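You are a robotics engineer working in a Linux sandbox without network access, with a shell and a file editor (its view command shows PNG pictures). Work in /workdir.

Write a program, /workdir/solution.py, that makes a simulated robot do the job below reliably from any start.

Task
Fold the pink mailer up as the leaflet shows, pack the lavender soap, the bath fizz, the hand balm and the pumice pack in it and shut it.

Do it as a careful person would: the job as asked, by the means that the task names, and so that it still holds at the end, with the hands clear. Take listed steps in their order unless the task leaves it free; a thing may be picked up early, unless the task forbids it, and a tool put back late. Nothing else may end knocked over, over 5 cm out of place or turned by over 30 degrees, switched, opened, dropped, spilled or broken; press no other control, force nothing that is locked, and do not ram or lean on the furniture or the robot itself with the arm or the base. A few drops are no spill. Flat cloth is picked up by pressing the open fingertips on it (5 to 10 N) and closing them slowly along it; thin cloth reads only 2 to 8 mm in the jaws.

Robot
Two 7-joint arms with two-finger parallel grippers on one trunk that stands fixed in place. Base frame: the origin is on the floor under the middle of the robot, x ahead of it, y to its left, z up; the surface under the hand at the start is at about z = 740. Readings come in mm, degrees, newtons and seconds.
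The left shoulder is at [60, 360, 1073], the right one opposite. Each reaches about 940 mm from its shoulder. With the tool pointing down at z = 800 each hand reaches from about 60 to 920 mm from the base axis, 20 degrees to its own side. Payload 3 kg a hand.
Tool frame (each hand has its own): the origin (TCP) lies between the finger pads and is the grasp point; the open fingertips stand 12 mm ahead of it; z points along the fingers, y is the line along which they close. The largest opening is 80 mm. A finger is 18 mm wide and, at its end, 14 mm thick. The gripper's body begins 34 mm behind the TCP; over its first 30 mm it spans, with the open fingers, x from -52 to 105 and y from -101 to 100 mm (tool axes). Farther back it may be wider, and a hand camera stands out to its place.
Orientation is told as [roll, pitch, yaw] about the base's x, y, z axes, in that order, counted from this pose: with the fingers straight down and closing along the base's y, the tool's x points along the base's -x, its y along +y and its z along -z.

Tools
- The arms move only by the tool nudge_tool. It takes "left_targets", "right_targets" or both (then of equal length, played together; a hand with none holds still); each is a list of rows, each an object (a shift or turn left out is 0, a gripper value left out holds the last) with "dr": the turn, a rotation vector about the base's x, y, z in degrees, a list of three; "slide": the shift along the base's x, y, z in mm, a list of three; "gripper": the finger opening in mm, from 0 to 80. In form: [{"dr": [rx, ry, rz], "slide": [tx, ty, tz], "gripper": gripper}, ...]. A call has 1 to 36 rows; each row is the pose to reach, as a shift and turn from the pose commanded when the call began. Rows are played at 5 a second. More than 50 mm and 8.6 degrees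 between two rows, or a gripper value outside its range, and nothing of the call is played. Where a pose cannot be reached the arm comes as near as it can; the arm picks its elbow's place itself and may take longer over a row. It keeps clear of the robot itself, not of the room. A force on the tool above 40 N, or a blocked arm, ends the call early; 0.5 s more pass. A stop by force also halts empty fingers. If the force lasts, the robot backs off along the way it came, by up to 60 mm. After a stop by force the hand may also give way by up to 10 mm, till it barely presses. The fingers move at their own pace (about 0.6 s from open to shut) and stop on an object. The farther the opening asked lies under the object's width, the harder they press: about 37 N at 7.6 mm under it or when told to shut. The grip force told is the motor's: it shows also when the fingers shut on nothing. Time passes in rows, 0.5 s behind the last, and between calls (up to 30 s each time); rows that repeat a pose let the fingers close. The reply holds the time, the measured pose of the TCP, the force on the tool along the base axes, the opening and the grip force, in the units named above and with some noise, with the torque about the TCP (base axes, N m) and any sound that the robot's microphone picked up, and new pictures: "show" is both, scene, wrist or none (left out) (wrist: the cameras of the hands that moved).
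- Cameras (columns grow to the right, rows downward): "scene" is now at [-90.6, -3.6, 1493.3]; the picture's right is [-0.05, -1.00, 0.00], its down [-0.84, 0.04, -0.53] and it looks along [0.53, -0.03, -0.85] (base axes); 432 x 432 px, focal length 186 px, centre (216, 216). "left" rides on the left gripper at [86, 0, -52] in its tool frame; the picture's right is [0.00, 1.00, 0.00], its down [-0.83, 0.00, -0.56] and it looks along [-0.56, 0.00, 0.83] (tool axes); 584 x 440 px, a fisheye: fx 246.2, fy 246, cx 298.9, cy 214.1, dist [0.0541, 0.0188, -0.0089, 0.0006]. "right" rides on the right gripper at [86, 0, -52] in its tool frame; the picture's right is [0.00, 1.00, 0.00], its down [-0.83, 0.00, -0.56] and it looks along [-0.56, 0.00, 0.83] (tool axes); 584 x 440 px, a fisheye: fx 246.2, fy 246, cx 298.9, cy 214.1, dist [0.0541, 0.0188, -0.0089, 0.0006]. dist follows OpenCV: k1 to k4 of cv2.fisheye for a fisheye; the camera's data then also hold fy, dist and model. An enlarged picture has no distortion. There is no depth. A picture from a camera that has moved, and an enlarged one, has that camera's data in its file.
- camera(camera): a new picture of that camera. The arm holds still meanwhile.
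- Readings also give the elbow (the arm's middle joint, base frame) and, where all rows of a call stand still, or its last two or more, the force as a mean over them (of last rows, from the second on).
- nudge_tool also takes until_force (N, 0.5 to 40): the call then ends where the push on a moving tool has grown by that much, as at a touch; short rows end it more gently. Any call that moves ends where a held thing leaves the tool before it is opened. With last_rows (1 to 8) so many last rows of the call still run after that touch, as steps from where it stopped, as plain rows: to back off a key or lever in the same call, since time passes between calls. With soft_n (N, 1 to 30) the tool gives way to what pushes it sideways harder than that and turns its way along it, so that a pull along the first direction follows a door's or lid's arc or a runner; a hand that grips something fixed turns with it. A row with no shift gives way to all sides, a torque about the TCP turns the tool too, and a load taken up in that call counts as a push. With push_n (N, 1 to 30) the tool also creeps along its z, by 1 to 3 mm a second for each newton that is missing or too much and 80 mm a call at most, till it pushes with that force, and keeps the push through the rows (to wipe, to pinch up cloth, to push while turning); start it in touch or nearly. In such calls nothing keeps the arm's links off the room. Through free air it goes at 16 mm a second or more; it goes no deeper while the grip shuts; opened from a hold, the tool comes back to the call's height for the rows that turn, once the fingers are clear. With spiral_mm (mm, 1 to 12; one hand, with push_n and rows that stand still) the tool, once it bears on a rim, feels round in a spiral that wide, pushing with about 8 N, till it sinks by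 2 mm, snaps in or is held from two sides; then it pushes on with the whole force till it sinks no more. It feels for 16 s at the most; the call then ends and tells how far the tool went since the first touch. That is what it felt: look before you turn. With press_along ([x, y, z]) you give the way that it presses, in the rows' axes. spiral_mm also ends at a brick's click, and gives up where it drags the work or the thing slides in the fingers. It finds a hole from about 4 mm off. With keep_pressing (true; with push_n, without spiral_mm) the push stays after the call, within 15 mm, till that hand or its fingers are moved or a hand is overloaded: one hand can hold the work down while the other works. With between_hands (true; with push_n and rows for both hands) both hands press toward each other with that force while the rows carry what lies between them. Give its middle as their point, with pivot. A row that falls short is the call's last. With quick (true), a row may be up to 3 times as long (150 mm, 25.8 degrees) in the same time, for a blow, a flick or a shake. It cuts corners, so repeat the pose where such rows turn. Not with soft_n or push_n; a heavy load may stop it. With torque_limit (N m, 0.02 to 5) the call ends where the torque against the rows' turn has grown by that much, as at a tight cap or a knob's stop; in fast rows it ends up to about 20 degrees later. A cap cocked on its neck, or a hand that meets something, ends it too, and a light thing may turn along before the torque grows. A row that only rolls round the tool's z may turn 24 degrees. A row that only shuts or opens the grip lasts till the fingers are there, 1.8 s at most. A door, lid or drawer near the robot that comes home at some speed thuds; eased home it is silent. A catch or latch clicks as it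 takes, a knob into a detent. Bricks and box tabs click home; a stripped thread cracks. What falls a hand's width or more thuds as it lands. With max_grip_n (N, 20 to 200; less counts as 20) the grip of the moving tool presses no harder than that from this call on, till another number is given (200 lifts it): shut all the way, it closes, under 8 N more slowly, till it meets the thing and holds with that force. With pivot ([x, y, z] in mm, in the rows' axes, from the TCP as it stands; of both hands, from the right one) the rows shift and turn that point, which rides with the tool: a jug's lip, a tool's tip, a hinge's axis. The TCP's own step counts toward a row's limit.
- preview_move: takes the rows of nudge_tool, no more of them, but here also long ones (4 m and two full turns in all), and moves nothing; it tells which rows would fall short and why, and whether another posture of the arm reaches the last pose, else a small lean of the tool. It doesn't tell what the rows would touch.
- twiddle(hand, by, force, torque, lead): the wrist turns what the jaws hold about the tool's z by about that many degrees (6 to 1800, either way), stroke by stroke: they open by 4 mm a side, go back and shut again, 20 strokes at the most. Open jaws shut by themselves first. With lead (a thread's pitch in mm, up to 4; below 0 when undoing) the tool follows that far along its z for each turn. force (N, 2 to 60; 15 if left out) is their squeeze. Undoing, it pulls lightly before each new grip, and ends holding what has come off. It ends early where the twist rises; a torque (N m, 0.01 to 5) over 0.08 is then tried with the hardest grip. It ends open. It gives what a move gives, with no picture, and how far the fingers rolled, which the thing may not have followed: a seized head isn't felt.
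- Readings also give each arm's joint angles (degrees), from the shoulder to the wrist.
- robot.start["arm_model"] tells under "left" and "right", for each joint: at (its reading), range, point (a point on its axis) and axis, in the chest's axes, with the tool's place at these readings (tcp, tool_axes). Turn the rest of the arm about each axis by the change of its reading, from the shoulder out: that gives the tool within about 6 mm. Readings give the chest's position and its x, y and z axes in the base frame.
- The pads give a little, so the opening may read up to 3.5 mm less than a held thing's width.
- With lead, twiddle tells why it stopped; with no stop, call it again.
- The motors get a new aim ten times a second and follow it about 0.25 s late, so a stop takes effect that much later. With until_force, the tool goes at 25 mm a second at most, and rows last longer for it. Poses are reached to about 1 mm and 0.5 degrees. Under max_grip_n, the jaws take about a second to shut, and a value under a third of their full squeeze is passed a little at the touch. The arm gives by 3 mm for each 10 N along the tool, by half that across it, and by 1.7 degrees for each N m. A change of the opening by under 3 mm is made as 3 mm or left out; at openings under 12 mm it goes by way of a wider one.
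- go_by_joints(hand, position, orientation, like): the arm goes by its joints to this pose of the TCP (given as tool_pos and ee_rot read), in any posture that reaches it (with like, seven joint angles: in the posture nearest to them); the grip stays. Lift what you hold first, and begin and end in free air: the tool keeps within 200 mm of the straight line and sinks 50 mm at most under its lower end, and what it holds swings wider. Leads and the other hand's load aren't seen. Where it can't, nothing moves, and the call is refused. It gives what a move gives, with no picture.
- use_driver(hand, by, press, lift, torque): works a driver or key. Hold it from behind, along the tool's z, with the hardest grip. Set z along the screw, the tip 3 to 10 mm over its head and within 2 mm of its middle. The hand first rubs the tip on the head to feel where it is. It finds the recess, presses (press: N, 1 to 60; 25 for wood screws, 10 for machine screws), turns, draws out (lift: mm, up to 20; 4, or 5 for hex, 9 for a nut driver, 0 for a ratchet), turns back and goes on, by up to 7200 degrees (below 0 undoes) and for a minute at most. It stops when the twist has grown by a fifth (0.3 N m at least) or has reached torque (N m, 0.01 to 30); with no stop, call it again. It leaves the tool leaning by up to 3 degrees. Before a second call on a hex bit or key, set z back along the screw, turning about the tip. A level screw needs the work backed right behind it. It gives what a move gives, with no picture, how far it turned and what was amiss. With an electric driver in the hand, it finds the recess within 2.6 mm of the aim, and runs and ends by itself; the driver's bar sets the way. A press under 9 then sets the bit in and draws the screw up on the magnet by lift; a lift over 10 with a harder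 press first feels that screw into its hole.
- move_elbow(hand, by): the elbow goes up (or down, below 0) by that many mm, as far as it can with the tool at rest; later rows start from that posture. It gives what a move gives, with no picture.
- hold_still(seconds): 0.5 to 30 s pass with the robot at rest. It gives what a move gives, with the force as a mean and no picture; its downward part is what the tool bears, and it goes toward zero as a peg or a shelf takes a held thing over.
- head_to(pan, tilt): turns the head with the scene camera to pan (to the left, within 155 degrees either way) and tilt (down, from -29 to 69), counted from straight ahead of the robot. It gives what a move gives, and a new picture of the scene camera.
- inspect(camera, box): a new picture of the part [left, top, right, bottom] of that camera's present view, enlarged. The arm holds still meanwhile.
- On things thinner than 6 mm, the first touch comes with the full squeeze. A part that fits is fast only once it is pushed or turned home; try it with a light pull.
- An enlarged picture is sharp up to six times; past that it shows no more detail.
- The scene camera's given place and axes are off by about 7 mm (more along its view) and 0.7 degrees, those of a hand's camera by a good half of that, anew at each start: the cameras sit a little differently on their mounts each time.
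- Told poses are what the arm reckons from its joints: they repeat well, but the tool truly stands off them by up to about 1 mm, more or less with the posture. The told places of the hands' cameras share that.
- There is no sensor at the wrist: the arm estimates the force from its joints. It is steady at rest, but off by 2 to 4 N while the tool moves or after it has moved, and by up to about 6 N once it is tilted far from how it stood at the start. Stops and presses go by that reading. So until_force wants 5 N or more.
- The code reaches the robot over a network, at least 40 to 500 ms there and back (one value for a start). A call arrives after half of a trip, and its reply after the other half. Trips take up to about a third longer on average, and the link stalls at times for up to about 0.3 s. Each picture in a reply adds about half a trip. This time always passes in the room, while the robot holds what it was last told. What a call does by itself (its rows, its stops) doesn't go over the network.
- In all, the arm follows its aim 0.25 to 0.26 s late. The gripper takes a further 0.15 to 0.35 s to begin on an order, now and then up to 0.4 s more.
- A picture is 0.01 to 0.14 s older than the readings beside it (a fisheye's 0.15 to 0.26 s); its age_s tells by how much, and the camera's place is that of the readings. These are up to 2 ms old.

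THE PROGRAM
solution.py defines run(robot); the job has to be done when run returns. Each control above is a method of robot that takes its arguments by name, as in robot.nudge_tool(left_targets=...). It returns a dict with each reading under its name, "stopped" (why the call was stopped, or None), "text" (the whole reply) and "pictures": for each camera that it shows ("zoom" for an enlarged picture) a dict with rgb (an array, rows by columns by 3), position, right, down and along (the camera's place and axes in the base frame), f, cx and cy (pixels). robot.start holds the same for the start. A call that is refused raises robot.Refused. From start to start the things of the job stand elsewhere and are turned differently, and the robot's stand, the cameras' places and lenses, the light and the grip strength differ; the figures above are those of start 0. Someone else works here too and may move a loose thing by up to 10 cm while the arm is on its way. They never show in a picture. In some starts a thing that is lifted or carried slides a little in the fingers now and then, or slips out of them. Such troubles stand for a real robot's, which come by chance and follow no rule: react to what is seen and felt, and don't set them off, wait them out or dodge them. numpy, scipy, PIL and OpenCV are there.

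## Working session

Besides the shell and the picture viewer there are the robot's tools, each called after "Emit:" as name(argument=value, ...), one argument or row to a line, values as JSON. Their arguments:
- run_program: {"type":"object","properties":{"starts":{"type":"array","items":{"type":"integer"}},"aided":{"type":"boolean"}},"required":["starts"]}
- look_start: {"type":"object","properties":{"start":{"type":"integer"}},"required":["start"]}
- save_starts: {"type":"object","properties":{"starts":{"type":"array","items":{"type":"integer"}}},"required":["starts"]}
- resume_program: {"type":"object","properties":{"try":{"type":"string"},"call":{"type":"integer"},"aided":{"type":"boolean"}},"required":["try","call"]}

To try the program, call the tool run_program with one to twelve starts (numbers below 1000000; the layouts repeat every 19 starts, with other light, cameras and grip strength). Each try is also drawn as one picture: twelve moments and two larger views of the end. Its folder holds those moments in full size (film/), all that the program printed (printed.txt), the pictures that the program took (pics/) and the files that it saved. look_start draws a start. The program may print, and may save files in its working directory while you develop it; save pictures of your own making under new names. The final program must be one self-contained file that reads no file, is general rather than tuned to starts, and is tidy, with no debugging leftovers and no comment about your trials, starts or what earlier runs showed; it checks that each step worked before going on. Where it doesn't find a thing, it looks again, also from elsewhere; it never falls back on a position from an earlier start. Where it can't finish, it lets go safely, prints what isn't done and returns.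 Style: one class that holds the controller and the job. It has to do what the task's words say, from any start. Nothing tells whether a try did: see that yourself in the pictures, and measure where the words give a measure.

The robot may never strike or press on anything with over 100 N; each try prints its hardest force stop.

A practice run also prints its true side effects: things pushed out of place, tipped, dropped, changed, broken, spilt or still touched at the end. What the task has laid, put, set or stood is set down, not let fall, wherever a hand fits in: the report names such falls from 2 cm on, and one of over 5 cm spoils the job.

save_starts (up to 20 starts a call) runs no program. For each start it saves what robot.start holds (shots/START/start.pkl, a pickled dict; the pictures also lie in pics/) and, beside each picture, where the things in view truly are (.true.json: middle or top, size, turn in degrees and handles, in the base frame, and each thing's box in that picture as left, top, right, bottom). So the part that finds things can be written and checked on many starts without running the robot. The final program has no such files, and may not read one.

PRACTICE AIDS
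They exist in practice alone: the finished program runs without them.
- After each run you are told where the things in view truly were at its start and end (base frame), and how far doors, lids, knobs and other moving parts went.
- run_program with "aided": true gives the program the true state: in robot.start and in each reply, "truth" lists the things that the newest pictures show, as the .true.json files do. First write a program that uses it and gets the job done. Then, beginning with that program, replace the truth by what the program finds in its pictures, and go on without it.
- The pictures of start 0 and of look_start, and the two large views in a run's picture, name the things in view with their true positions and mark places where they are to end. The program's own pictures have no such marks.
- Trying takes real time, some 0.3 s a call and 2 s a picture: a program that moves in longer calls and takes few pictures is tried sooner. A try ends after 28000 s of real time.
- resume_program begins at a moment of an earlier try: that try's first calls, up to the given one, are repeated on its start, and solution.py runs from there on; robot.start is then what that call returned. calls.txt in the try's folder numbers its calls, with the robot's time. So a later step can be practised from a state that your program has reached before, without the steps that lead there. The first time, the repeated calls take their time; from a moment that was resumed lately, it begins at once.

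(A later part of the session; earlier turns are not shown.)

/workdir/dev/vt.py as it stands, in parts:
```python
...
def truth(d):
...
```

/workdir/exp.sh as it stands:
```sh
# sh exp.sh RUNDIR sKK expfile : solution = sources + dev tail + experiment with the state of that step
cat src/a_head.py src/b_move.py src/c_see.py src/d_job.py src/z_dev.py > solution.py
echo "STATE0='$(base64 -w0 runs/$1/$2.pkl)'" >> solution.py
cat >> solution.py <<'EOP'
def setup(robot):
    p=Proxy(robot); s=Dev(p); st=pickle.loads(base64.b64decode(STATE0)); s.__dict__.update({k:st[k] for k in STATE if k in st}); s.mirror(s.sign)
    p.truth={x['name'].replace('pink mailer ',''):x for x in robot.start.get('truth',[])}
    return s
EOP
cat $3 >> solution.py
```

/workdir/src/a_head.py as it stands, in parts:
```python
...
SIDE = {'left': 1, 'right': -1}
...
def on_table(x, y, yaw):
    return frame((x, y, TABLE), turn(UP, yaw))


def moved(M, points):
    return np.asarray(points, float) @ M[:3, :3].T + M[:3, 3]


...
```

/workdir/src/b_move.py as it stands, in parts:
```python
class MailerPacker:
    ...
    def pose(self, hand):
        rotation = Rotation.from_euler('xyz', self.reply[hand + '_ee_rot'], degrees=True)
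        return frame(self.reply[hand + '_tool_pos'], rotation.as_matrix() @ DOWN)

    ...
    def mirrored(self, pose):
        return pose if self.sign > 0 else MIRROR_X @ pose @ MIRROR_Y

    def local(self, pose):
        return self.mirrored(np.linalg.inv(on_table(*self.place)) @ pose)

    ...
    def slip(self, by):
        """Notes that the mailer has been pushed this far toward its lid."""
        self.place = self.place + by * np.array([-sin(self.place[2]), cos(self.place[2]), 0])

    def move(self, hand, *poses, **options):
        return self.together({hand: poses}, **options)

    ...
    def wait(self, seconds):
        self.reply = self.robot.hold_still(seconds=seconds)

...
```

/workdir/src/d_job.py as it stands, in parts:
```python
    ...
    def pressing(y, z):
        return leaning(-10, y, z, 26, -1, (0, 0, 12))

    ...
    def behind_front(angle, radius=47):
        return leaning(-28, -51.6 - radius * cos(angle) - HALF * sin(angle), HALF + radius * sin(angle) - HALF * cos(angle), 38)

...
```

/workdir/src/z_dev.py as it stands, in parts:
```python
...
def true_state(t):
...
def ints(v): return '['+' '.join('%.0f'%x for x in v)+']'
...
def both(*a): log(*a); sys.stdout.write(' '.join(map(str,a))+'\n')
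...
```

```bash
cd /workdir; cat dev/arm.py | head -80; cat dev/mock.py | head -70; nproc
```

```text
import pickle,numpy as np,sys
sys.path.insert(0,'dev')
from lib0 import *
ST=pickle.load(open('shots/11/start.pkl','rb')); AM=ST['arm_model']; CH=np.array(ST['chest position'])
def chain(h,q):
    M=np.eye(4); pts=[]; m=AM[h]
    for p,ax,at,a in zip(np.array(m['point']),m['axis'],m['at'],q):
        pts.append((M@[*p,1])[:3]+CH); M=M@T(p)@T(R=rot(ax,a-at))@T(-p)
    return np.array(pts),T(CH)@M@T(m['tcp'],np.array(m['tool_axes']).T)
if __name__=='__main__':
    print(AM['right']); np.set_printoptions(precision=0,suppress=True,linewidth=160)
    for n,l,r in (('0',[28.6,12.6,21.4,130.1,-7.2,38.3,55.1],[33.5,35.5,-8.8,90.1,6.2,54.8,22.7]),('1',[-117.3,-25.7,154.8,150,57.7,12.3,-14.4],[31.9,31.9,13.6,129.4,79.2,12.8,-127.4]),('5',[-1.9,32.2,37.2,131.3,100.4,22.8,-157.3],[-43.9,57.1,49.2,142.3,-56.5,2.1,-44.7]),('18',[-47.6,-70.6,111.7,148.4,98.1,62.3,-14.4],[19.5,36.2,10.9,121.7,-16.5,23.6,43.5]),('054',[-33.3,48.2,64.6,131.8,-67.1,46.2,79.6],[-121.1,45.4,128.9,151.1,-37.1,66.5,34.5])):
        for h,q in (('left',l),('right',r)):
            p,M=chain(h,q); print(n,h,'elbow',p[3],'wrist',p[5],'j7',p[6],'tcp',M[:3,3])
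"""Dry run: kinematic only; vision stubbed; checks row limits and counts time."""
import sys,os,pickle,runpy,numpy as np,io,contextlib,tempfile
from scipy.spatial.transform import Rotation as Rot
class Refused(Exception): pass
class Mock:
    Refused=Refused
    def __init__(s):
        s.start=pickle.load(open('/workdir/shots/11/start.pkl','rb')); s.t=0; s.calls=0; s.r=dict(s.start); s.r['stopped']=None; s.r['text']='time'; s.w=3
    def out(s): s.calls+=1; s.r['time']=s.t; return dict(s.r)
    def nudge_tool(s,**k):
        n=0; s.r['stopped']=None; s.r['text']='time'
        for h in ('left','right'):
            rows=k.get(h+'_targets')
            if not rows: continue
            assert 1<=len(rows)<=36; n=len(rows); p,R=np.zeros(3),Rot.identity()
            for i,r in enumerate(rows):
                q,Q=np.array(r['slide']),Rot.from_rotvec(r['dr'],degrees=True)
                assert np.linalg.norm(q-p)<=50 and np.degrees((Q*R.inv()).magnitude())<=8.6,'row %d %s %s'%(i,q-p,np.degrees((Q*R.inv()).magnitude()))
                p,R=q,Q
                if 'gripper' in r: assert 0<=r['gripper']<=80; s.r[h+'_width']=max(r['gripper'],s.w if k.get('max_grip_n')==20 else 3)
            if k.get('until_force') in(6,14,20): p=p*(.5 if k['until_force']==6 else .1); s.r['stopped']=s.r['text']='as was asked'
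            s.r[h+'_tool_pos']=(s.r[h+'_tool_pos']+p).round(2).tolist()
            s.r[h+'_ee_rot']=(R*Rot.from_euler('xyz',s.r[h+'_ee_rot'],degrees=True)).as_euler('xyz',degrees=True).tolist()
        s.t+=.2*n+.8; return s.out()
    def camera(s,camera): s.t+=.5; return dict(s.out(),pictures={camera:s.start['pictures'][camera]})
    def inspect(s,camera,box): assert min(box)>=0 and max(box)<=432; s.t+=.5; return dict(s.out(),pictures={'zoom':s.start['pictures'][camera]})
    def head_to(s,**k): return s.camera('scene')
    def hold_still(s,seconds): s.t+=seconds; return s.out()
    def __getattr__(s,n): return lambda **k: s.out()
os.chdir(tempfile.mkdtemp()); G={}; exec(compile(open('/workdir/solution.py').read(),'solution.py','exec'),G); C=G['MailerPacker']; m=Mock()
real_fit=C.fit; real_grip=C.best_grip
def fit(s,reach,least,learn):
    if not s.gifts and not s.folds: return real_fit(s,reach,least,learn)
    p=s.place; f=dict(s.folds); real_fit(s,reach,2,False); s.place=p; s.folds=f
    for k,v in dict(front=85,back=78,tuck=55).items():
        if s.doubt.get(k,0)>20: s.folds[k]=v
    for k in ('wing+','wing-'):
        if k in s.doubt: s.folds[k]=100
    if s.doubt.get('lid',0)>20: s.folds['lid']=90
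    s.doubt={k:min(d,6) for k,d in s.doubt.items()}; return True
def grip(s,name,*a):
    r=real_grip(s,name,*a); m.w=r[2]; m.last=s.gifts[name]; return r
real_spot=C.spot
C.fit=fit; C.best_grip=grip; C.spot=lambda s,v,n: real_spot(s,v,n) if len(v)>1 else m.last; real_packed=C.packed; C.packed=lambda s,n: real_packed(s,n) or True
real_check=C.check_side
def check(s):
    try: real_check(s)
    except RuntimeError: pass
C.check_side=check
G['run'](m); print('mock: %d calls, %.0f s'%(m.calls,m.t))
if os.path.exists('log.txt'): os.system('cp log.txt /tmp/mock_log.txt')
2
```

```bash
cd /workdir; cat > dev/e1.py <<'EOF'
def run(robot):
    s=setup(robot); s.place=np.array([478,-67,-2.]); s.slip(6)
    def show(tag):
        r=s.reply; both(tag,'t%.1f'%r['time'],*['%s tip%s F%s T%s'%(h,np.round(moved(s.local(s.pose(h)),(0,0,12)),1),np.round(r[h+'_wrist_force'],1),np.round(r[h+'_wrist_torque'],2)) for h in SIDE])
    show('start'); both(robot.start['text'])
    for h,p in ((s.holder,s.pressing(5,-1)),(s.worker,s.behind_front(45,44))): s.aim[h]=on_table(*s.place)@s.mirrored(p)
    s.slip(-2)
    try: s.move(s.worker, *map(s.behind_front, [*range(45, 136, 10), 139]), step=12, retries=0)
    except RuntimeError as e: both(e)
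    show('after'); both(s.reply['text'])
    for k in range(3): s.wait(1); show('wait')
EOF
sh exp.sh 069_start3 s03 dev/e1.py
```

```text
(no output)
```

Emit:
resume_program(
  try="069_start3",
  call=84,
  aided=true,
)

```text
start 3: the program ran to its end; ended at 150 s after 4 calls; force stops 1, the hardest at 40 N; side effects: gift box is still touched; gift box front is still touched; picture: runs/070_start3/film.png
truly, at the start (base frame, mm): pink mailer middle [475.0, -19.0, 741.0], turned -60.0 degrees; lavender soap middle [646.0, 329.0, 749.0], turned 72.0 degrees; pink mailer inside top [479.0, -17.0, 743.0], turned -60.0 degrees; bath fizz middle [508.0, 276.0, 749.0], turned 3.0 degrees; hand balm middle [452.0, -504.0, 749.0], turned 120.0 degrees; pumice pack middle [798.0, -175.0, 749.0], turned -60.0 degrees; pink mailer right wall top middle [555.0, -157.0, 741.0], turned to -0.0 degrees (shut 90.0, open 0.0); pink mailer right inner wall middle [570.0, -185.0, 741.0], turned to -0.0 degrees (shut 90.0, open 0.0); pink mailer right front ear middle [465.0, -160.0, 741.0], turned to -0.0 degrees (shut 90.0, open 0.0); pink mailer right outer wall middle [539.0, -129.0, 741.0], turned to -0.0 degrees (shut 90.0, open 0.0); pink mailer right back ear middle [602.0, -81.0, 741.0], turned to 0.0 degrees (shut 90.0, open 0.0); pink mailer front wall middle [406.0, -58.0, 741.0], turned to 0.0 degrees (shut 90.0, open 0.0); pink mailer back wall middle [546.0, 21.0, 741.0], turned to -0.0 degrees (shut 90.0, open 0.0); pink mailer right lid wing middle [668.0, -33.0, 741.0], turned to 0.0 degrees (shut 90.0, open 0.0); pink mailer left lid wing middle [561.0, 154.0, 741.0], turned to 0.0 degrees (shut 90.0, open 0.0); pink mailer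 left back ear middle [486.0, 123.0, 741.0], turned to 0.0 degrees (shut 90.0, open 0.0)
truly, at the end (base frame, mm): pink mailer middle [477.0, -55.0, 743.0], turned -4.0 degrees; lavender soap middle [518.0, 470.0, 749.0], turned 180.0 degrees; pink mailer inside top [477.0, -51.0, 744.0], turned -4.0 degrees; bath fizz middle [612.0, 470.0, 749.0], turned 0.0 degrees; hand balm middle [452.0, -504.0, 749.0], turned 120.0 degrees; pumice pack middle [614.0, -470.0, 749.0], turned 0.0 degrees; pink mailer front wall middle [472.0, -123.0, 767.0], turned to 52.6 degrees (shut 90.0, open 0.0); pink mailer back wall middle [483.0, 24.0, 749.0], turned to 17.1 degrees (shut 90.0, open 0.0); pink mailer left front ear middle [355.0, -114.0, 767.0], turned to 0.0 degrees (shut 90.0, open 0.0); pink mailer left outer wall middle [350.0, -46.0, 743.0], turned to 0.4 degrees (shut 90.0, open 0.0); pink mailer left back ear middle [366.0, 31.0, 749.0], turned to 0.0 degrees (shut 90.0, open 0.0); pink mailer right outer wall middle [604.0, -64.0, 743.0], turned to 0.3 degrees (shut 90.0, open 0.0); pink mailer right front ear middle [589.0, -131.0, 767.0], turned to 0.0 degrees (shut 90.0, open 0.0); pink mailer right back ear middle [600.0, 14.0, 749.0], turned to -0.0 degrees (shut 90.0, open 0.0); pink mailer lid middle [488.0, 100.0, 770.0], turned to -0.3 degrees (shut 90.0, open 0.0); pink mailer left wall top middle [318.0, -44.0, 743.0], turned to 0.0 degrees (shut 90.0, open 0.0)
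truly, parts that move: pink mailer right wall top turns from 90 (shut) to 0 (open) degrees: -0 at the start, -0 to -0 on the way, 0 at the end; pink mailer right inner wall turns from 90 (shut) to 0 (open) degrees: -0 at the start, -0 to -0 on the way, 0 at the end; pink mailer right front ear turns from 90 (shut) to 0 (open) degrees: -0 at the start, -0 to -0 on the way, 0 at the end; pink mailer right outer wall turns from 90 (shut) to 0 (open) degrees: -0 at the start, -0 to 2.6 on the way, 0.3 at the end; pink mailer right back ear turns from 90 (shut) to 0 (open) degrees: 0 at the start, 0 to 0 on the way, -0 at the end; pink mailer front wall turns from 90 (shut) to 0 (open) degrees: 0 at the start, 0 to 52.6 on the way, 52.6 at the end; pink mailer back wall turns from 90 (shut) to 0 (open) degrees: -0 at the start, -0 to 55.9 on the way, 17.1 at the end; pink mailer right lid wing turns from 90 (shut) to 0 (open) degrees: 0 at the start, 0 to 0 on the way, 0 at the end
e: [-2.1, -0.7, 21.3]
left_wrist_torque: [-0.12, 0.11, 0.02]
left_width: 80.0
left_gripper_force: 0.1
left_joint angles: [42.6, 36.4, 4.4, 119.9, 73.3, 16.7, -116.0]
left_elbow: [241.9, 183.9, 1279.0]
right_tool_pos: [447.1, -155.2, 775.3]
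right_ee_rot: [-0.1, -38.1, 88.3]
right_wrist_force: [1.0, -1.1, -4.8]
right_wrist_torque: [0.17, 0.07, 0.23]
right_width: 0.0
right_gripper_force: 19.4
right_joint angles: [-50.5, 52.5, 48.5, 148.6, -47.1, -1.0, -54.4]
right_elbow: [287.9, -539.8, 1221.8]
left joints allow a turn about the tool's z of: [200.0, -230.0]
right joints allow a turn about the tool's z of: [270.0, -180.0]
chest position: [-0.2, -0.0, 1073.0]
chest axes: [[1.0, 0.0, 0.0003], [0.0, 1.0, 0.0001], [-0.0003, -0.0001, 1.0]]
head pan, tilt: [-0.1, 52.0]
stopped in row 5 (left hand): the force on the tool passed its limit at 40 N (the readings are from after the stop); the commanded pose is now the measured one
after t144.9 left tip[-8.7  8.3  9. ] F[0.7 4.6 6.2] T[ 0.03  0.19 -0.33] right tip[-26.7 -78.   38.2] F[ 1.5 -1.2  0.4] T[-0.03 -0.06  0.05]
time: 144.9
left_tool_pos: [469.9, -49.2, 759.8]
left_ee_rot: [0.0, -25.9, -91.5]
left_wrist_force: [0.7, 4.6, 6.2]
left_wrist_torque: [0.03, 0.19, -0.33]
left_width: 80.0
left_gripper_force: 0.1
left_joint angles: [42.9, 36.0, 3.9, 120.3, 72.4, 16.8, -114.8]
left_elbow: [241.2, 184.0, 1279.9]
right_tool_pos: [448.5, -147.4, 787.7]
right_ee_rot: [-0.2, -38.0, 88.4]
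right_wrist_force: [1.5, -1.2, 0.4]
right_wrist_torque: [-0.03, -0.06, 0.05]
right_width: 0.0
right_gripper_force: 18.9
right_joint angles: [-51.1, 51.3, 50.8, 149.1, -46.4, -0.3, -53.1]
right_elbow: [285.1, -537.0, 1229.9]
right joints allow a turn about the tool's z of: [270.0, -180.0]
chest position: [0.1, 0.6, 1073.0]
chest axes: [[1.0, 0.0001, 0.0], [-0.0001, 1.0, -0.0004], [0.0, 0.0004, 1.0]]
head pan, tilt: [-0.1, 52.0]
stops so far: 1, the hardest at 40 N
stopped in row 5 (left hand): the force on the tool passed its limit at 40 N (the readings are from after the stop); the commanded pose is now the measured one
wait t146.7 left tip[-8.3  6.7  8.8] F[-1.2  4.8  6.8] T[-0.01 -0.02 -0.01] right tip[-27.  -79.2  38. ] F[ 1.2 -2.2 -1.3] T[ 0.09 -0.04  0.08]
wait t148.5 left tip[-8.3  6.7  8.8] F[-1.1  4.8  6.8] T[-0.01 -0.02 -0.02] right tip[-27.1 -79.2  38. ] F[ 1.1 -2.  -1.3] T[ 0.08 -0.03  0.06]
wait t150.2 left tip[-8.3  6.7  8.8] F[-1.   4.8  6.8] T[-0.02 -0.01 -0.02] right tip[-27.1 -79.2  38. ] F[ 1.1 -2.  -1.3] T[ 0.09 -0.04  0.07]
```

```bash
cd /workdir; cat > dev/e1.py <<'EOF'
def run(robot):
    s=setup(robot); s.place=np.array([478,-67,-2.]); s.slip(6)
    def show(tag):
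        r=s.reply; tp,tf=true_state(s.robot.truth); both(tag,'t%.1f'%r['time'],*['%s tip%s F%s T%s'%(h[0],np.round(moved(s.local(s.pose(h)),(0,0,12)),1),np.round(r[h+'_wrist_force'],1),np.round(r[h+'_wrist_torque'],2)) for h in SIDE],np.round(tp,1),s.robot.truth['pink mailer']['centre'][2],tf.get('front'),tf.get('back'))
    for h,p in ((s.holder,s.pressing(5,-1)),(s.worker,s.behind_front(45,44))): s.aim[h]=on_table(*s.place)@s.mirrored(p)
    s.slip(-2)
    try:
        for a in (45,50,55,60,65,70,80,90,100,110,120,130,139):
            s.move(s.worker, s.behind_front(a), step=12, retries=0); show(a)
    except RuntimeError as e: both(e); show('stop')
EOF
sh exp.sh 069_start3 s03 dev/e1.py
```

```text
(no output)
```

Emit:
resume_program(
  try="069_start3",
  call=84,
  aided=true,
)

```text
start 3: the program ran to its end; ended at 156 s after 13 calls; force stops 0; side effects: gift box is still touched; gift box front is still touched; gift box lid is still touched; picture: runs/071_start3/film.png
truly, at the start (base frame, mm): pink mailer middle [475.0, -19.0, 741.0], turned -60.0 degrees; lavender soap middle [646.0, 329.0, 749.0], turned 72.0 degrees; pink mailer inside top [479.0, -17.0, 743.0], turned -60.0 degrees; bath fizz middle [508.0, 276.0, 749.0], turned 3.0 degrees; hand balm middle [452.0, -504.0, 749.0], turned 120.0 degrees; pumice pack middle [798.0, -175.0, 749.0], turned -60.0 degrees; pink mailer right wall top middle [555.0, -157.0, 741.0], turned to -0.0 degrees (shut 90.0, open 0.0); pink mailer right inner wall middle [570.0, -185.0, 741.0], turned to -0.0 degrees (shut 90.0, open 0.0); pink mailer right front ear middle [465.0, -160.0, 741.0], turned to -0.0 degrees (shut 90.0, open 0.0); pink mailer right outer wall middle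 [539.0, -129.0, 741.0], turned to -0.0 degrees (shut 90.0, open 0.0); pink mailer right back ear middle [602.0, -81.0, 741.0], turned to 0.0 degrees (shut 90.0, open 0.0); pink mailer front wall middle [406.0, -58.0, 741.0], turned to 0.0 degrees (shut 90.0, open 0.0); pink mailer back wall middle [546.0, 21.0, 741.0], turned to -0.0 degrees (shut 90.0, open 0.0); pink mailer right lid wing middle [668.0, -33.0, 741.0], turned to 0.0 degrees (shut 90.0, open 0.0); pink mailer left lid wing middle [561.0, 154.0, 741.0], turned to 0.0 degrees (shut 90.0, open 0.0); pink mailer left back ear middle [486.0, 123.0, 741.0], turned to 0.0 degrees (shut 90.0, open 0.0)
truly, at the end (base frame, mm): pink mailer middle [478.0, -62.0, 741.0], turned -2.0 degrees; lavender soap middle [518.0, 470.0, 749.0], turned 180.0 degrees; pink mailer inside top [478.0, -58.0, 743.0], turned -2.0 degrees; bath fizz middle [612.0, 470.0, 749.0], turned 0.0 degrees; hand balm middle [452.0, -504.0, 749.0], turned 120.0 degrees; pink mailer front wall middle [477.0, -93.0, 761.0], turned to 136.9 degrees (shut 90.0, open 0.0); pink mailer back wall middle [481.0, 18.0, 749.0], turned to 13.9 degrees (shut 90.0, open 0.0); pink mailer left front ear middle [359.0, -90.0, 761.0], turned to -3.9 degrees (shut 90.0, open 0.0); pink mailer left outer wall middle [350.0, -58.0, 742.0], turned to 0.1 degrees (shut 90.0, open 0.0); pink mailer left back ear middle [363.0, 20.0, 748.0], turned to 0.0 degrees (shut 90.0, open 0.0); pink mailer right front ear middle [594.0, -99.0, 761.0], turned to -3.9 degrees (shut 90.0, open 0.0); pink mailer right outer wall middle [605.0, -67.0, 742.0], turned to 0.1 degrees (shut 90.0, open 0.0); pink mailer left wall top middle [318.0, -56.0, 742.0], turned to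 0.0 degrees (shut 90.0, open 0.0); pink mailer right back ear middle [598.0, 12.0, 748.0], turned to -0.0 degrees (shut 90.0, open 0.0); pink mailer lid middle [483.0, 94.0, 768.0], turned to 0.0 degrees (shut 90.0, open 0.0); pink mailer right wall top middle [638.0, -68.0, 742.0], turned to 0.0 degrees (shut 90.0, open 0.0)
truly, parts that move: pink mailer right wall top turns from 90 (shut) to 0 (open) degrees: -0 at the start, -0 to -0 on the way, 0 at the end; pink mailer right inner wall turns from 90 (shut) to 0 (open) degrees: -0 at the start, -0 to -0 on the way, -0 at the end; pink mailer right front ear turns from 90 (shut) to 0 (open) degrees: -0 at the start, -3.9 to -0 on the way, -3.9 at the end; pink mailer right outer wall turns from 90 (shut) to 0 (open) degrees: -0 at the start, -0 to 0.8 on the way, 0.1 at the end; pink mailer right back ear turns from 90 (shut) to 0 (open) degrees: 0 at the start, 0 to 0 on the way, -0 at the end; pink mailer front wall turns from 90 (shut) to 0 (open) degrees: 0 at the start, 0 to 136.9 on the way, 136.9 at the end; pink mailer back wall turns from 90 (shut) to 0 (open) degrees: -0 at the start, -0 to 14.7 on the way, 13.9 at the end; pink mailer right lid wing turns from 90 (shut) to 0 (open) degrees: 0 at the start, 0 to 0 on the way, 0 at the end
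45 t144.3 l tip[-9.7  5.1  7.3] F[-2.  -0.3 21.2] T[-0.14  0.16  0.  ] r tip[-27.8 -90.3  27.5] F[ 1.3  0.1 -3.4] T[0.06 0.19 0.06] [477.4 -63.4  -2.3] 741.0 47.0 13.8
50 t145.2 l tip[-9.3  5.8  7.2] F[-1.7 -0.1 20.8] T[-0.06  0.08 -0.07] r tip[-27.4 -87.5  30.7] F[ 0.1 -1.7 -2.8] T[ 0.06 -0.01  0.  ] [477.6 -62.4  -1.7] 741.0 50.5 14.0
55 t146.1 l tip[-9.3  5.9  7.2] F[-1.5  0.1 20.9] T[-0.08  0.08 -0.07] r tip[-27.4 -85.4  33.8] F[ 1.  -3.9 -3.4] T[ 0.08 -0.02 -0.05] [477.6 -62.4  -1.7] 741.0 54.6 14.0
60 t147.1 l tip[-9.3  6.   7.2] F[-1.6  0.8 20.9] T[-0.09  0.07 -0.04] r tip[-26.8 -81.9  35.9] F[ 0.8 -4.1 -3.1] T[ 0.08 -0.09 -0.01] [477.8 -62.4  -2.3] 741.0 59.5 13.9
65 t148.1 l tip[-9.3  6.   7.2] F[-1.4  0.  20.9] T[-0.07  0.05 -0.08] r tip[-26.6 -78.4  37.5] F[ 1.  -3.3 -2.3] T[-0.01 -0.1   0.04] [477.8 -62.4  -2.3] 741.0 64.5 13.9
70 t149.0 l tip[-9.3  6.   7.2] F[-1.5  0.8 21.1] T[-0.07  0.07 -0.08] r tip[-27.2 -75.1  40.2] F[ 0.3 -3.4 -3.4] T[ 0.08 -0.09 -0.01] [477.8 -62.4  -2.3] 741.0 69.5 13.9
80 t150.0 l tip[-9.3  6.1  7.2] F[-1.6  0.3 21. ] T[-0.07  0.06 -0.09] r tip[-26.7 -67.2  42.6] F[ 0.  -2.4 -1.7] T[ 0.04 -0.12  0.05] [477.8 -62.4  -2.3] 741.0 79.3 13.9
90 t150.9 l tip[-9.3  6.1  7.2] F[-1.6  0.3 20.8] T[-0.08  0.06 -0.13] r tip[-27.4 -58.4  43.7] F[ 0.5 -4.4 -0.1] T[ 0.13 -0.12  0.07] [478.  -62.4  -2.3] 741.0 90.0 13.9
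100 t151.9 l tip[-9.3  6.1  7.2] F[-1.2  1.  20.7] T[-0.09  0.07 -0.12] r tip[-27.2 -50.1  43.3] F[ 0.4 -4.3  0.7] T[ 0.13 -0.15  0.16] [478.  -62.4  -2.3] 741.0 100.4 13.9
110 t152.8 l tip[-9.3  6.1  7.2] F[-1.3  1.  21. ] T[-0.08  0.1  -0.14] r tip[-27.5 -42.   42.1] F[ 0.9 -2.6  1.2] T[ 0.07 -0.09  0.2 ] [478.  -62.4  -2.3] 741.0 110.1 13.9
120 t153.8 l tip[-9.3  6.1  7.2] F[-1.8  0.9 21.5] T[-0.06  0.05 -0.13] r tip[-26.9 -34.5  39.1] F[-0.8 -3.9 -0.9] T[ 0.22 -0.18  0.16] [478.  -62.4  -2.3] 741.0 120.0 13.9
130 t154.7 l tip[-9.3  6.2  7.2] F[-1.4  0.7 20.9] T[-0.08  0.05 -0.1 ] r tip[-27.  -28.   34.9] F[-0.8 -2.1  2. ] T[ 0.19 -0.13  0.22] [478.  -62.4  -2.3] 741.0 129.4 13.9
139 t155.7 l tip[-9.3  6.2  7.2] F[-1.   0.8 20.5] T[-0.1   0.08 -0.06] r tip[-26.9 -23.3  30.5] F[-0.1 -5.1  2.5] T[ 0.2  -0.06  0.3 ] [478.  -62.4  -2.3] 741.0 136.7 13.9
```

```bash
cd /workdir; cat > dev/e1.py <<'EOF'
def run(robot):
    s=setup(robot); s.place=np.array([478,-67,-2.]); s.slip(6)
    def show(tag):
        r=s.reply; tp,tf=true_state(s.robot.truth); both(tag,'t%.1f'%r['time'],*['%s tip%s F%s'%(h[0],np.round(moved(s.local(s.pose(h)),(0,0,12)),1),np.round(r[h+'_wrist_force'],1)) for h in SIDE],np.round(tp,1),s.robot.truth['pink mailer']['centre'][2],tf.get('front'),tf.get('back'),ints(r['right_joint angles']))
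    for h,p in ((s.holder,s.pressing(5,-1)),(s.worker,s.behind_front(45,44))): s.aim[h]=on_table(*s.place)@s.mirrored(p)
    s.slip(-2)
    try:
        for seq in ((45,55,65),(55,45),(55,65,75),(65,55,45),(55,65,75,85),(75,65,55),(65,75,85,95,105),(95,85,75),(85,95,105,115,125,135,139),(135,125,115,105,95),(105,115,125,135,139)):
            s.move(s.worker, *map(s.behind_front,seq), step=12, retries=0); show(seq[-1])
    except RuntimeError as e: both(e); show('stop')
EOF
sh exp.sh 069_start3 s03 dev/e1.py
```

```text
(no output)
```

Emit:
resume_program(
  try="069_start3",
  call=84,
)

```text
start 3: the program crashed; ended at 145 s after 1 calls; force stops 0; side effects: gift box is still touched; gift box front is still touched; gift box lid is still touched; picture: runs/072_start3/film.png
truly, at the start (base frame, mm): pink mailer middle [475.0, -19.0, 741.0], turned -60.0 degrees; lavender soap middle [646.0, 329.0, 749.0], turned 72.0 degrees; pink mailer inside top [479.0, -17.0, 743.0], turned -60.0 degrees; bath fizz middle [508.0, 276.0, 749.0], turned 3.0 degrees; hand balm middle [452.0, -504.0, 749.0], turned 120.0 degrees; pumice pack middle [798.0, -175.0, 749.0], turned -60.0 degrees; pink mailer right wall top middle [555.0, -157.0, 741.0], turned to -0.0 degrees (shut 90.0, open 0.0); pink mailer right inner wall middle [570.0, -185.0, 741.0], turned to -0.0 degrees (shut 90.0, open 0.0); pink mailer right front ear middle [465.0, -160.0, 741.0], turned to -0.0 degrees (shut 90.0, open 0.0); pink mailer right outer wall middle [539.0, -129.0, 741.0], turned to -0.0 degrees (shut 90.0, open 0.0); pink mailer right back ear middle [602.0, -81.0, 741.0], turned to 0.0 degrees (shut 90.0, open 0.0); pink mailer front wall middle [406.0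, -58.0, 741.0], turned to 0.0 degrees (shut 90.0, open 0.0); pink mailer back wall middle [546.0, 21.0, 741.0], turned to -0.0 degrees (shut 90.0, open 0.0); pink mailer right lid wing middle [668.0, -33.0, 741.0], turned to 0.0 degrees (shut 90.0, open 0.0); pink mailer left lid wing middle [561.0, 154.0, 741.0], turned to 0.0 degrees (shut 90.0, open 0.0); pink mailer left back ear middle [486.0, 123.0, 741.0], turned to 0.0 degrees (shut 90.0, open 0.0)
truly, at the end (base frame, mm): pink mailer middle [478.0, -62.0, 741.0], turned -2.0 degrees; lavender soap middle [518.0, 470.0, 749.0], turned 180.0 degrees; pink mailer inside top [478.0, -58.0, 743.0], turned -2.0 degrees; bath fizz middle [612.0, 470.0, 749.0], turned 0.0 degrees; hand balm middle [452.0, -504.0, 749.0], turned 120.0 degrees; pink mailer front wall middle [475.0, -126.0, 767.0], turned to 64.5 degrees (shut 90.0, open 0.0); pink mailer back wall middle [480.0, 17.0, 749.0], turned to 14.0 degrees (shut 90.0, open 0.0); pink mailer left front ear middle [358.0, -121.0, 766.0], turned to 0.0 degrees (shut 90.0, open 0.0); pink mailer left outer wall middle [350.0, -58.0, 742.0], turned to 0.8 degrees (shut 90.0, open 0.0); pink mailer left back ear middle [363.0, 20.0, 748.0], turned to 0.0 degrees (shut 90.0, open 0.0); pink mailer right outer wall middle [605.0, -67.0, 742.0], turned to 0.7 degrees (shut 90.0, open 0.0); pink mailer right back ear middle [598.0, 12.0, 748.0], turned to -0.0 degrees (shut 90.0, open 0.0); pink mailer lid middle [483.0, 94.0, 768.0], turned to 0.0 degrees (shut 90.0, open 0.0); pink mailer right front ear middle [593.0, -130.0, 766.0], turned to 0.0 degrees (shut 90.0, open 0.0); pink mailer left wall top middle [318.0, -57.0, 742.0], turned to 0.0 degrees (shut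 90.0, open 0.0); pink mailer right wall top middle [637.0, -68.0, 742.0], turned to 0.0 degrees (shut 90.0, open 0.0)
truly, parts that move: pink mailer right wall top turns from 90 (shut) to 0 (open) degrees: -0 at the start, -0 to -0 on the way, 0 at the end; pink mailer right inner wall turns from 90 (shut) to 0 (open) degrees: -0 at the start, -0 to -0 on the way, -0 at the end; pink mailer right front ear turns from 90 (shut) to 0 (open) degrees: -0 at the start, -0 to -0 on the way, 0 at the end; pink mailer right outer wall turns from 90 (shut) to 0 (open) degrees: -0 at the start, -0 to 0.8 on the way, 0.7 at the end; pink mailer right back ear turns from 90 (shut) to 0 (open) degrees: 0 at the start, 0 to 0 on the way, -0 at the end; pink mailer front wall turns from 90 (shut) to 0 (open) degrees: 0 at the start, 0 to 64.5 on the way, 64.5 at the end; pink mailer back wall turns from 90 (shut) to 0 (open) degrees: -0 at the start, -0 to 14.7 on the way, 14 at the end; pink mailer right lid wing turns from 90 (shut) to 0 (open) degrees: 0 at the start, 0 to 0 on the way, 0 at the end
Traceback (most recent call last):
  File "solution.py", line 1343, in run
    s.move(s.worker, *map(s.behind_front,seq), step=12, retries=0); show(seq[-1])
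                                                                    ~~~~^^^^^^^^^
  File "solution.py", line 1338, in show
    r=s.reply; tp,tf=true_state(s.robot.truth); both(tag,'t%.1f'%r['time'],*['%s tip%s F%s'%(h[0],np.round(moved(s.local(s.pose(h)),(0,0,12)),1),np.round(r[h+'_wrist_force'],1)) for h in SIDE],np.round(tp,1),s.robot.truth['pink mailer']['centre'][2],tf.get('front'),tf.get('back'),ints(r['right_joint angles']))
                                                                                                                                                                                                 ~~~~~~~~^^^^^^
TypeError: unsupported operand type(s) for *: 'NoneType' and 'float'
```

Emit:
resume_program(
  try="069_start3",
  call=84,
  aided=true,
)

```text
start 3: the program ran to its end; ended at 160 s after 11 calls; force stops 0; side effects: gift box is still touched; gift box front is still touched; gift box lid is still touched; picture: runs/073_start3/film.png
truly, at the start (base frame, mm): pink mailer middle [475.0, -19.0, 741.0], turned -60.0 degrees; lavender soap middle [646.0, 329.0, 749.0], turned 72.0 degrees; pink mailer inside top [479.0, -17.0, 743.0], turned -60.0 degrees; bath fizz middle [508.0, 276.0, 749.0], turned 3.0 degrees; hand balm middle [452.0, -504.0, 749.0], turned 120.0 degrees; pumice pack middle [798.0, -175.0, 749.0], turned -60.0 degrees; pink mailer right wall top middle [555.0, -157.0, 741.0], turned to -0.0 degrees (shut 90.0, open 0.0); pink mailer right inner wall middle [570.0, -185.0, 741.0], turned to -0.0 degrees (shut 90.0, open 0.0); pink mailer right front ear middle [465.0, -160.0, 741.0], turned to -0.0 degrees (shut 90.0, open 0.0); pink mailer right outer wall middle [539.0, -129.0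, 741.0], turned to -0.0 degrees (shut 90.0, open 0.0); pink mailer right back ear middle [602.0, -81.0, 741.0], turned to 0.0 degrees (shut 90.0, open 0.0); pink mailer front wall middle [406.0, -58.0, 741.0], turned to 0.0 degrees (shut 90.0, open 0.0); pink mailer back wall middle [546.0, 21.0, 741.0], turned to -0.0 degrees (shut 90.0, open 0.0); pink mailer right lid wing middle [668.0, -33.0, 741.0], turned to 0.0 degrees (shut 90.0, open 0.0); pink mailer left lid wing middle [561.0, 154.0, 741.0], turned to 0.0 degrees (shut 90.0, open 0.0); pink mailer left back ear middle [486.0, 123.0, 741.0], turned to 0.0 degrees (shut 90.0, open 0.0)
truly, at the end (base frame, mm): pink mailer middle [478.0, -62.0, 741.0], turned -2.0 degrees; lavender soap middle [518.0, 470.0, 749.0], turned 180.0 degrees; pink mailer inside top [478.0, -58.0, 743.0], turned -2.0 degrees; bath fizz middle [612.0, 470.0, 749.0], turned 0.0 degrees; hand balm middle [452.0, -504.0, 749.0], turned 120.0 degrees; pink mailer front wall middle [477.0, -92.0, 761.0], turned to 137.4 degrees (shut 90.0, open 0.0); pink mailer back wall middle [481.0, 18.0, 749.0], turned to 14.0 degrees (shut 90.0, open 0.0); pink mailer left front ear middle [359.0, -90.0, 762.0], turned to -4.9 degrees (shut 90.0, open 0.0); pink mailer left outer wall middle [350.0, -57.0, 742.0], turned to 0.1 degrees (shut 90.0, open 0.0); pink mailer left back ear middle [363.0, 21.0, 748.0], turned to 0.0 degrees (shut 90.0, open 0.0); pink mailer right front ear middle [594.0, -98.0, 762.0], turned to -4.9 degrees (shut 90.0, open 0.0); pink mailer right outer wall middle [605.0, -66.0, 742.0], turned to 0.1 degrees (shut 90.0, open 0.0); pink mailer left wall top middle [318.0, -56.0, 742.0], turned to 0.0 degrees (shut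 90.0, open 0.0); pink mailer right back ear middle [598.0, 12.0, 748.0], turned to -0.0 degrees (shut 90.0, open 0.0); pink mailer lid middle [483.0, 94.0, 768.0], turned to 0.0 degrees (shut 90.0, open 0.0); pink mailer right wall top middle [638.0, -67.0, 742.0], turned to 0.0 degrees (shut 90.0, open 0.0)
truly, parts that move: pink mailer right wall top turns from 90 (shut) to 0 (open) degrees: -0 at the start, -0 to -0 on the way, 0 at the end; pink mailer right inner wall turns from 90 (shut) to 0 (open) degrees: -0 at the start, -0 to -0 on the way, -0 at the end; pink mailer right front ear turns from 90 (shut) to 0 (open) degrees: -0 at the start, -4.9 to -0 on the way, -4.9 at the end; pink mailer right outer wall turns from 90 (shut) to 0 (open) degrees: -0 at the start, -0 to 0.8 on the way, 0.1 at the end; pink mailer right back ear turns from 90 (shut) to 0 (open) degrees: 0 at the start, 0 to 0 on the way, -0 at the end; pink mailer front wall turns from 90 (shut) to 0 (open) degrees: 0 at the start, 0 to 137.4 on the way, 137.4 at the end; pink mailer back wall turns from 90 (shut) to 0 (open) degrees: -0 at the start, -0 to 14.7 on the way, 14 at the end; pink mailer right lid wing turns from 90 (shut) to 0 (open) degrees: 0 at the start, 0 to 0 on the way, 0 at the end
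65 t144.7 l tip[-9.5  5.6  7.4] F[-1.2 -0.3 20.5] r tip[-27.  -78.5  38. ] F[ 1.  -3.4 -2.9] [477.6 -62.4  -2.3] 741.0 64.4 14.0 [-51 51 51 149 -46 -0 -53]
45 t145.8 l tip[-9.5  5.7  7.4] F[-1.4  0.5 20.8] r tip[-27.6 -90.6  28.5] F[ 0.3  0.  -0.3] [477.6 -62.4  -2.3] 741.0 46.7 14.0 [-52 52 49 149 -47 -0 -55]
75 t147.2 l tip[-9.5  5.7  7.4] F[-1.4 -0.2 20.4] r tip[-27.6 -70.8  41.1] F[ 0.7 -5.4 -1.6] [477.6 -62.4  -2.3] 741.0 75.0 14.0 [-50 51 51 149 -46 -1 -52]
45 t148.6 l tip[-9.4  5.7  7.4] F[-1.2  0.5 20.9] r tip[-27.9 -89.7  28.6] F[-0.7  1.4 -1. ] [477.6 -62.4  -2.3] 741.0 47.4 14.0 [-52 52 49 149 -47 -0 -55]
85 t150.1 l tip[-9.4  5.7  7.4] F[-1.1 -0.1 20.5] r tip[-27.8 -62.5  43.1] F[-0.8 -4.2 -1.1] [477.6 -62.4  -2.3] 741.0 85.0 14.0 [-48 50 51 149 -45 -1 -51]
55 t151.5 l tip[-9.4  5.8  7.4] F[-1.5  0.2 21.1] r tip[-27.7 -84.1  33.8] F[ 0.   0.2 -1.3] [477.6 -62.4  -2.3] 741.0 55.6 13.9 [-52 52 50 149 -47 -0 -54]
105 t153.2 l tip[-9.4  5.8  7.4] F[-0.7 -0.2 19.9] r tip[-27.3 -46.2  42.4] F[-0.2 -4.  -0.4] [477.8 -62.4  -2.3] 741.0 105.2 13.9 [-44 50 50 148 -44 -3 -50]
75 t154.6 l tip[-9.4  5.8  7.4] F[-1.1  0.8 21. ] r tip[-28.3 -69.7  41. ] F[ 0.5 -1.  -0.3] [477.8 -62.4  -2.3] 741.0 75.9 13.9 [-50 51 51 149 -46 -1 -52]
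139 t156.8 l tip[-9.3  6.1  7.4] F[-1.3  1.  21.2] r tip[-27.7 -23.2  29.9] F[ 0.2 -5.1  4.6] [478.  -61.6  -2.3] 741.0 137.2 14.0 [-36 50 46 145 -43 -6 -48]
95 t158.6 l tip[-9.3  6.1  7.4] F[-1.4  1.7 20.9] r tip[-27.6 -53.4  43.6] F[-0.2  0.7  0. ] [478.  -61.6  -2.3] 741.0 95.9 14.0 [-46 50 50 148 -45 -2 -50]
139 t160.3 l tip[-9.3  6.1  7.4] F[-1.2  0.6 20.8] r tip[-27.8 -23.3  29.7] F[ 0.7 -6.6  3.7] [478.  -61.6  -2.3] 741.0 137.3 14.0 [-36 50 46 145 -44 -6 -48]
```

```bash
cd /workdir; cat > dev/e1.py <<'EOF'
def run(robot):
    s=setup(robot); s.place=np.array([478,-67,-2.]); s.slip(6)
    def show(tag):
        r=s.reply; tp,tf=true_state(s.robot.truth); both(tag,'t%.1f'%r['time'],*['%s tip%s F%s'%(h[0],np.round(moved(s.local(s.pose(h)),(0,0,12)),1),np.round(r[h+'_wrist_force'],1)) for h in SIDE],np.round(tp,1),s.robot.truth['pink mailer']['centre'][2],tf.get('front'),tf.get('back'),ints(r['left_joint angles']))
    for h,p in ((s.holder,s.pressing(5,-1)),(s.worker,s.behind_front(45,44))): s.aim[h]=on_table(*s.place)@s.mirrored(p)
    s.slip(-2)
    try:
        for seq in ((45,55,65,75,85,95,105,115),(125,135,139)):
            s.move(s.worker, *map(s.behind_front,seq), step=12, retries=0); show(seq[-1])
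    except RuntimeError as e: both(e); show('stop')
EOF
sh exp.sh 069_start3 s03 dev/e1.py; grep -h -B1 -A1 "at 40 N" runs/061_start10/log.txt | cut -c1-250
```

```text
 71 t96 prise_front:850 R[-9 70 14.0] F[0 -1 -1] w80 L[-28 -132 7.7] F[-1 -1 0] w0 box[1 1 1 0]  
 72 t98 prise_front:852 L[-27 -133 0.7] F[-1 -0 1] w0 box[1 1 1 0]  NOTE stopped in row 7 (left hand): the force on the tool passed its limit at 40 N (the readings are from after the stop); the commanded pose is now the measured one
    q [41 21 -7 156 40 4 -3] [51 29 -4 132 89 20 -130]
!! FAILED raise the front and back walls RuntimeError('stopped in row 7 (left hand): the force on the tool passed its limit at 40 N (the readings are from after the stop); the commanded pose is now the measured one')
 73 t99 let_go:407 L[-28 -132 0.6] F[-3 1 0] w16 box[1 1 1 0]  
--
 89 t120 prise_front:850 R[-10 70 14.2] F[0 -0 -1] w80 L[-29 -132 8.5] F[-3 -2 -1] w0 box[1 1 1 0]  
 90 t122 prise_front:852 L[-29 -132 0.6] F[-2 -1 1] w0 box[1 1 1 0]  NOTE stopped in row 8 (left hand): the force on the tool passed its limit at 40 N (the readings are from after the stop); the commanded pose is now the measured one
    q [27 20 -0 159 8 1 22] [56 29 -8 132 90 22 -130]
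!! FAILED raise the front and back walls RuntimeError('stopped in row 8 (left hand): the force on the tool passed its limit at 40 N (the readings are from after the stop); the commanded pose is now the measured one')
 91 t124 let_go:407 L[-29 -131 0.5] F[-3 -1 1] w16 box[1 1 1 0]  
```

Emit:
resume_program(
  try="069_start3",
  call=84,
  aided=true,
)

```text
start 3: the program ran to its end; ended at 147 s after 2 calls; force stops 0; side effects: gift box is still touched; gift box front is still touched; gift box lid is still touched; picture: runs/074_start3/film.png
truly, at the start (base frame, mm): pink mailer middle [475.0, -19.0, 741.0], turned -60.0 degrees; lavender soap middle [646.0, 329.0, 749.0], turned 72.0 degrees; pink mailer inside top [479.0, -17.0, 743.0], turned -60.0 degrees; bath fizz middle [508.0, 276.0, 749.0], turned 3.0 degrees; hand balm middle [452.0, -504.0, 749.0], turned 120.0 degrees; pumice pack middle [798.0, -175.0, 749.0], turned -60.0 degrees; pink mailer right wall top middle [555.0, -157.0, 741.0], turned to -0.0 degrees (shut 90.0, open 0.0); pink mailer right inner wall middle [570.0, -185.0, 741.0], turned to -0.0 degrees (shut 90.0, open 0.0); pink mailer right front ear middle [465.0, -160.0, 741.0], turned to -0.0 degrees (shut 90.0, open 0.0); pink mailer right outer wall middle [539.0, -129.0, 741.0], turned to -0.0 degrees (shut 90.0, open 0.0); pink mailer right back ear middle [602.0, -81.0, 741.0], turned to 0.0 degrees (shut 90.0, open 0.0); pink mailer front wall middle [406.0, -58.0, 741.0], turned to 0.0 degrees (shut 90.0, open 0.0); pink mailer back wall middle [546.0, 21.0, 741.0], turned to -0.0 degrees (shut 90.0, open 0.0); pink mailer right lid wing middle [668.0, -33.0, 741.0], turned to 0.0 degrees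 (shut 90.0, open 0.0); pink mailer left lid wing middle [561.0, 154.0, 741.0], turned to 0.0 degrees (shut 90.0, open 0.0); pink mailer left back ear middle [486.0, 123.0, 741.0], turned to 0.0 degrees (shut 90.0, open 0.0)
truly, at the end (base frame, mm): pink mailer middle [478.0, -60.0, 741.0], turned -2.0 degrees; lavender soap middle [518.0, 470.0, 749.0], turned 180.0 degrees; pink mailer inside top [478.0, -56.0, 743.0], turned -2.0 degrees; bath fizz middle [612.0, 470.0, 749.0], turned 0.0 degrees; hand balm middle [452.0, -504.0, 749.0], turned 120.0 degrees; pink mailer front wall middle [477.0, -91.0, 761.0], turned to 136.2 degrees (shut 90.0, open 0.0); pink mailer back wall middle [481.0, 19.0, 749.0], turned to 14.2 degrees (shut 90.0, open 0.0); pink mailer left front ear middle [359.0, -89.0, 761.0], turned to -2.9 degrees (shut 90.0, open 0.0); pink mailer left outer wall middle [350.0, -56.0, 742.0], turned to 0.1 degrees (shut 90.0, open 0.0); pink mailer left back ear middle [363.0, 22.0, 748.0], turned to 0.0 degrees (shut 90.0, open 0.0); pink mailer right front ear middle [594.0, -97.0, 761.0], turned to -2.9 degrees (shut 90.0, open 0.0); pink mailer right outer wall middle [605.0, -65.0, 742.0], turned to 0.1 degrees (shut 90.0, open 0.0); pink mailer left wall top middle [318.0, -55.0, 742.0], turned to 0.0 degrees (shut 90.0, open 0.0); pink mailer right back ear middle [598.0, 14.0, 748.0], turned to -0.0 degrees (shut 90.0, open 0.0); pink mailer lid middle [483.0, 96.0, 768.0], turned to -0.0 degrees (shut 90.0, open 0.0); pink mailer right wall top middle [638.0, -66.0, 742.0], turned to 0.0 degrees (shut 90.0, open 0.0)
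truly, parts that move: pink mailer right wall top turns from 90 (shut) to 0 (open) degrees: -0 at the start, -0 to -0 on the way, 0 at the end; pink mailer right inner wall turns from 90 (shut) to 0 (open) degrees: -0 at the start, -0 to -0 on the way, -0 at the end; pink mailer right front ear turns from 90 (shut) to 0 (open) degrees: -0 at the start, -2.9 to -0 on the way, -2.9 at the end; pink mailer right outer wall turns from 90 (shut) to 0 (open) degrees: -0 at the start, -0 to 0.8 on the way, 0.1 at the end; pink mailer right back ear turns from 90 (shut) to 0 (open) degrees: 0 at the start, 0 to 0 on the way, -0 at the end; pink mailer front wall turns from 90 (shut) to 0 (open) degrees: 0 at the start, 0 to 136.2 on the way, 136.2 at the end; pink mailer back wall turns from 90 (shut) to 0 (open) degrees: -0 at the start, -0 to 14.7 on the way, 14.2 at the end; pink mailer right lid wing turns from 90 (shut) to 0 (open) degrees: 0 at the start, 0 to 0 on the way, 0 at the end
115 t145.7 l tip[-9.2  6.9  7.4] F[-0.9  2.2 20.7] r tip[-27.3 -38.2  40.4] F[-0.5 -3.   1.3] [478.  -60.4  -2.3] 741.0 113.3 14.2 [43 36 4 120 73 17 -116]
139 t147.0 l tip[-9.2  6.9  7.4] F[-0.7  2.5 20.5] r tip[-27.6 -22.5  30.2] F[-0.2 -2.8  3.8] [478.  -60.4  -2.3] 741.0 136.1 14.2 [43 36 4 120 73 17 -116]
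```

```bash
cd /workdir; sed -n 76,104p runs/069_start13/log.txt | cut -c1-215; python3 - <<'EOF'
import sys; sys.path.insert(0,'dev')
from arm import *
np.set_printoptions(precision=0,suppress=True,linewidth=160)
print({k:(np.round(v,2).tolist() if k!='tool_axes' else '') for k,v in AM['left'].items()})
EOF
```

```text
 84 t129 pin_front:917 L[-28 -33 37.0] F[-0 -0 -1] w0 box[4 28 1 -3] fr=87 ba=18 NOTE stopped in row 11 (right hand): the force on the tool passed its limit at 40 N (the readings are from after the stop); the comman
    q [-32 48 52 133 17 7 -98] [60 47 -24 105 76 37 -112]
 85 t131 pin_front:917 R[-9 5 7.1] F[-1 -0 16] w80 box[4 30 0 -2] fr=82 ba=18 
 86 t132 pin_front:917 L[-28 -24 29.2] F[-0 -4 2] w0 box[4 30 0 -2] fr=98 ba=18 
 87 t135 pin_front:918 L[-28 -25 8.4] F[-2 -7 8] w0 box[4 32 0 -2] fr=95 ba=18 
!! FAILED raise the front and back walls RuntimeError('the front wall did not come up')
 88 t138 let_go:431 L[-28 -29 7.5] F[0 -2 -0] w16 box[4 32 0 -2] fr=77 ba=18 
 89 t139 let_go:432 L[-28 -56 49.8] F[1 2 -2] w16 box[4 32 0 -2] fr=62 ba=18 
 90 t141 let_go:433 L[-28 -82 239.7] F[-1 0 -1] w16 q3=91 box[4 32 0 -2] fr=62 ba=18 
 91 t144 home:414 L[-137 -273 280.1] F[-0 0 -0] w16 q3=141 box[4 32 0 -2] fr=62 ba=18 
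  tidied left [-131 35 138 151 -26 61 22]
 93 t148 let_go:431 R[-9 7 7.4] F[2 -1 -1] w80 box[4 33 0 -2] fr=62 ba=18 NOTE the left forearm leant on something, up to 46 N | hardest press of base, trunk or arm so far: 46 N | stopped in row 1 (left hand): the a
    q [-131 35 138 151 -26 61 23] [59 47 -24 105 76 36 -112]
 94 t148 let_go:431 R[-9 7 7.4] F[2 -1 -1] w80 box[4 33 0 -2] fr=62 ba=18 NOTE the left forearm leant on something, up to 18 N | hardest press of base, trunk or arm so far: 46 N
    q [-131 35 138 151 -26 61 23] [59 47 -24 105 76 36 -112]
 95 t150 let_go:432 R[-10 32 56.8] F[2 -0 -2] w80 box[4 36 18 -2] fr=62 ba=19 NOTE the left forearm leant on something, up to 28 N | hardest press of base, trunk or arm so far: 46 N
    q [-131 35 138 151 -26 61 23] [60 39 -26 111 72 38 -111]
 96 t152 let_go:433 R[-9 36 86.4] F[2 -0 -2] w80 box[4 36 18 -2] fr=62 ba=19 NOTE the left forearm leant on something, up to 82 N | hardest press of base, trunk or arm so far: 79 N | stopped in row 3 (left hand): th
    q [-131 35 138 151 -26 61 23] [61 35 -28 113 68 39 -108]
# f07 insist:1203 ok=0 seen 0.08 n554 cpu0.5 at[574 60 -179] err[-5.0 35.6 -2.0] fr=45/62(0.0) ba=20/19(0.0) HELPED
100 t154 prise_front:884 R[-12 1 87.7] F[2 1 -1] w80 L[-125 -308 274.3] F[-0 1 -1] w0 q3=137 box[-0 0 18 -0] fr=62 ba=19 NOTE the left forearm leant on something, up to 55 N | hardest press of base, trunk or arm so 
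    q [-131 35 137 151 -26 61 22] [60 35 -28 113 68 39 -108]
!! FAILED raise the front and back walls RuntimeError('stopped in row 2 (left hand): the arm was blocked (forearm on something outside); the commanded pose is now the measured one')
101 t156 home:414 L[-126 -308 273.9] F[-0 0 -0] w0 q3=138 box[-0 0 18 -0] fr=62 ba=19 NOTE the left forearm leant on something, up to 52 N | hardest press of base, trunk or arm so far: 79 N | stopped in row 1 (left 
    q [-131 35 138 151 -26 61 23] [60 35 -27 113 68 39 -109]
102 t157 home:414 L[-129 -314 279.5] F[-1 1 -1] w0 q3=139 box[-0 0 18 -0] fr=62 ba=19 NOTE the left forearm leant on something, up to 45 N | hardest press of base, trunk or arm so far: 79 N
    q [-133 37 139 152 -27 61 26] [60 35 -28 113 68 39 -109]
  tidied left [-131 36 138 151 -26 61 26]
104 t159 let_go:431 R[-12 1 87.5] F[2 0 -2] w80 box[-0 0 18 -0] fr=62 ba=19 NOTE the left forearm leant on something, up to 20 N | hardest press of base, trunk or arm so far: 79 NTraceback (most recent call last):
  File "<stdin>", line 4, in <module>
    return _wrapfunc(a, 'round', decimals=decimals, out=out)
    return _wrapit(obj, method, *args, **kwds)
    result = getattr(arr, method)(*args, **kwds)
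numpy._core._exceptions._UFuncOutputCastingError: Cannot cast ufunc 'multiply' output from dtype('float64') to dtype('bool') with casting rule 'same_kind'
```

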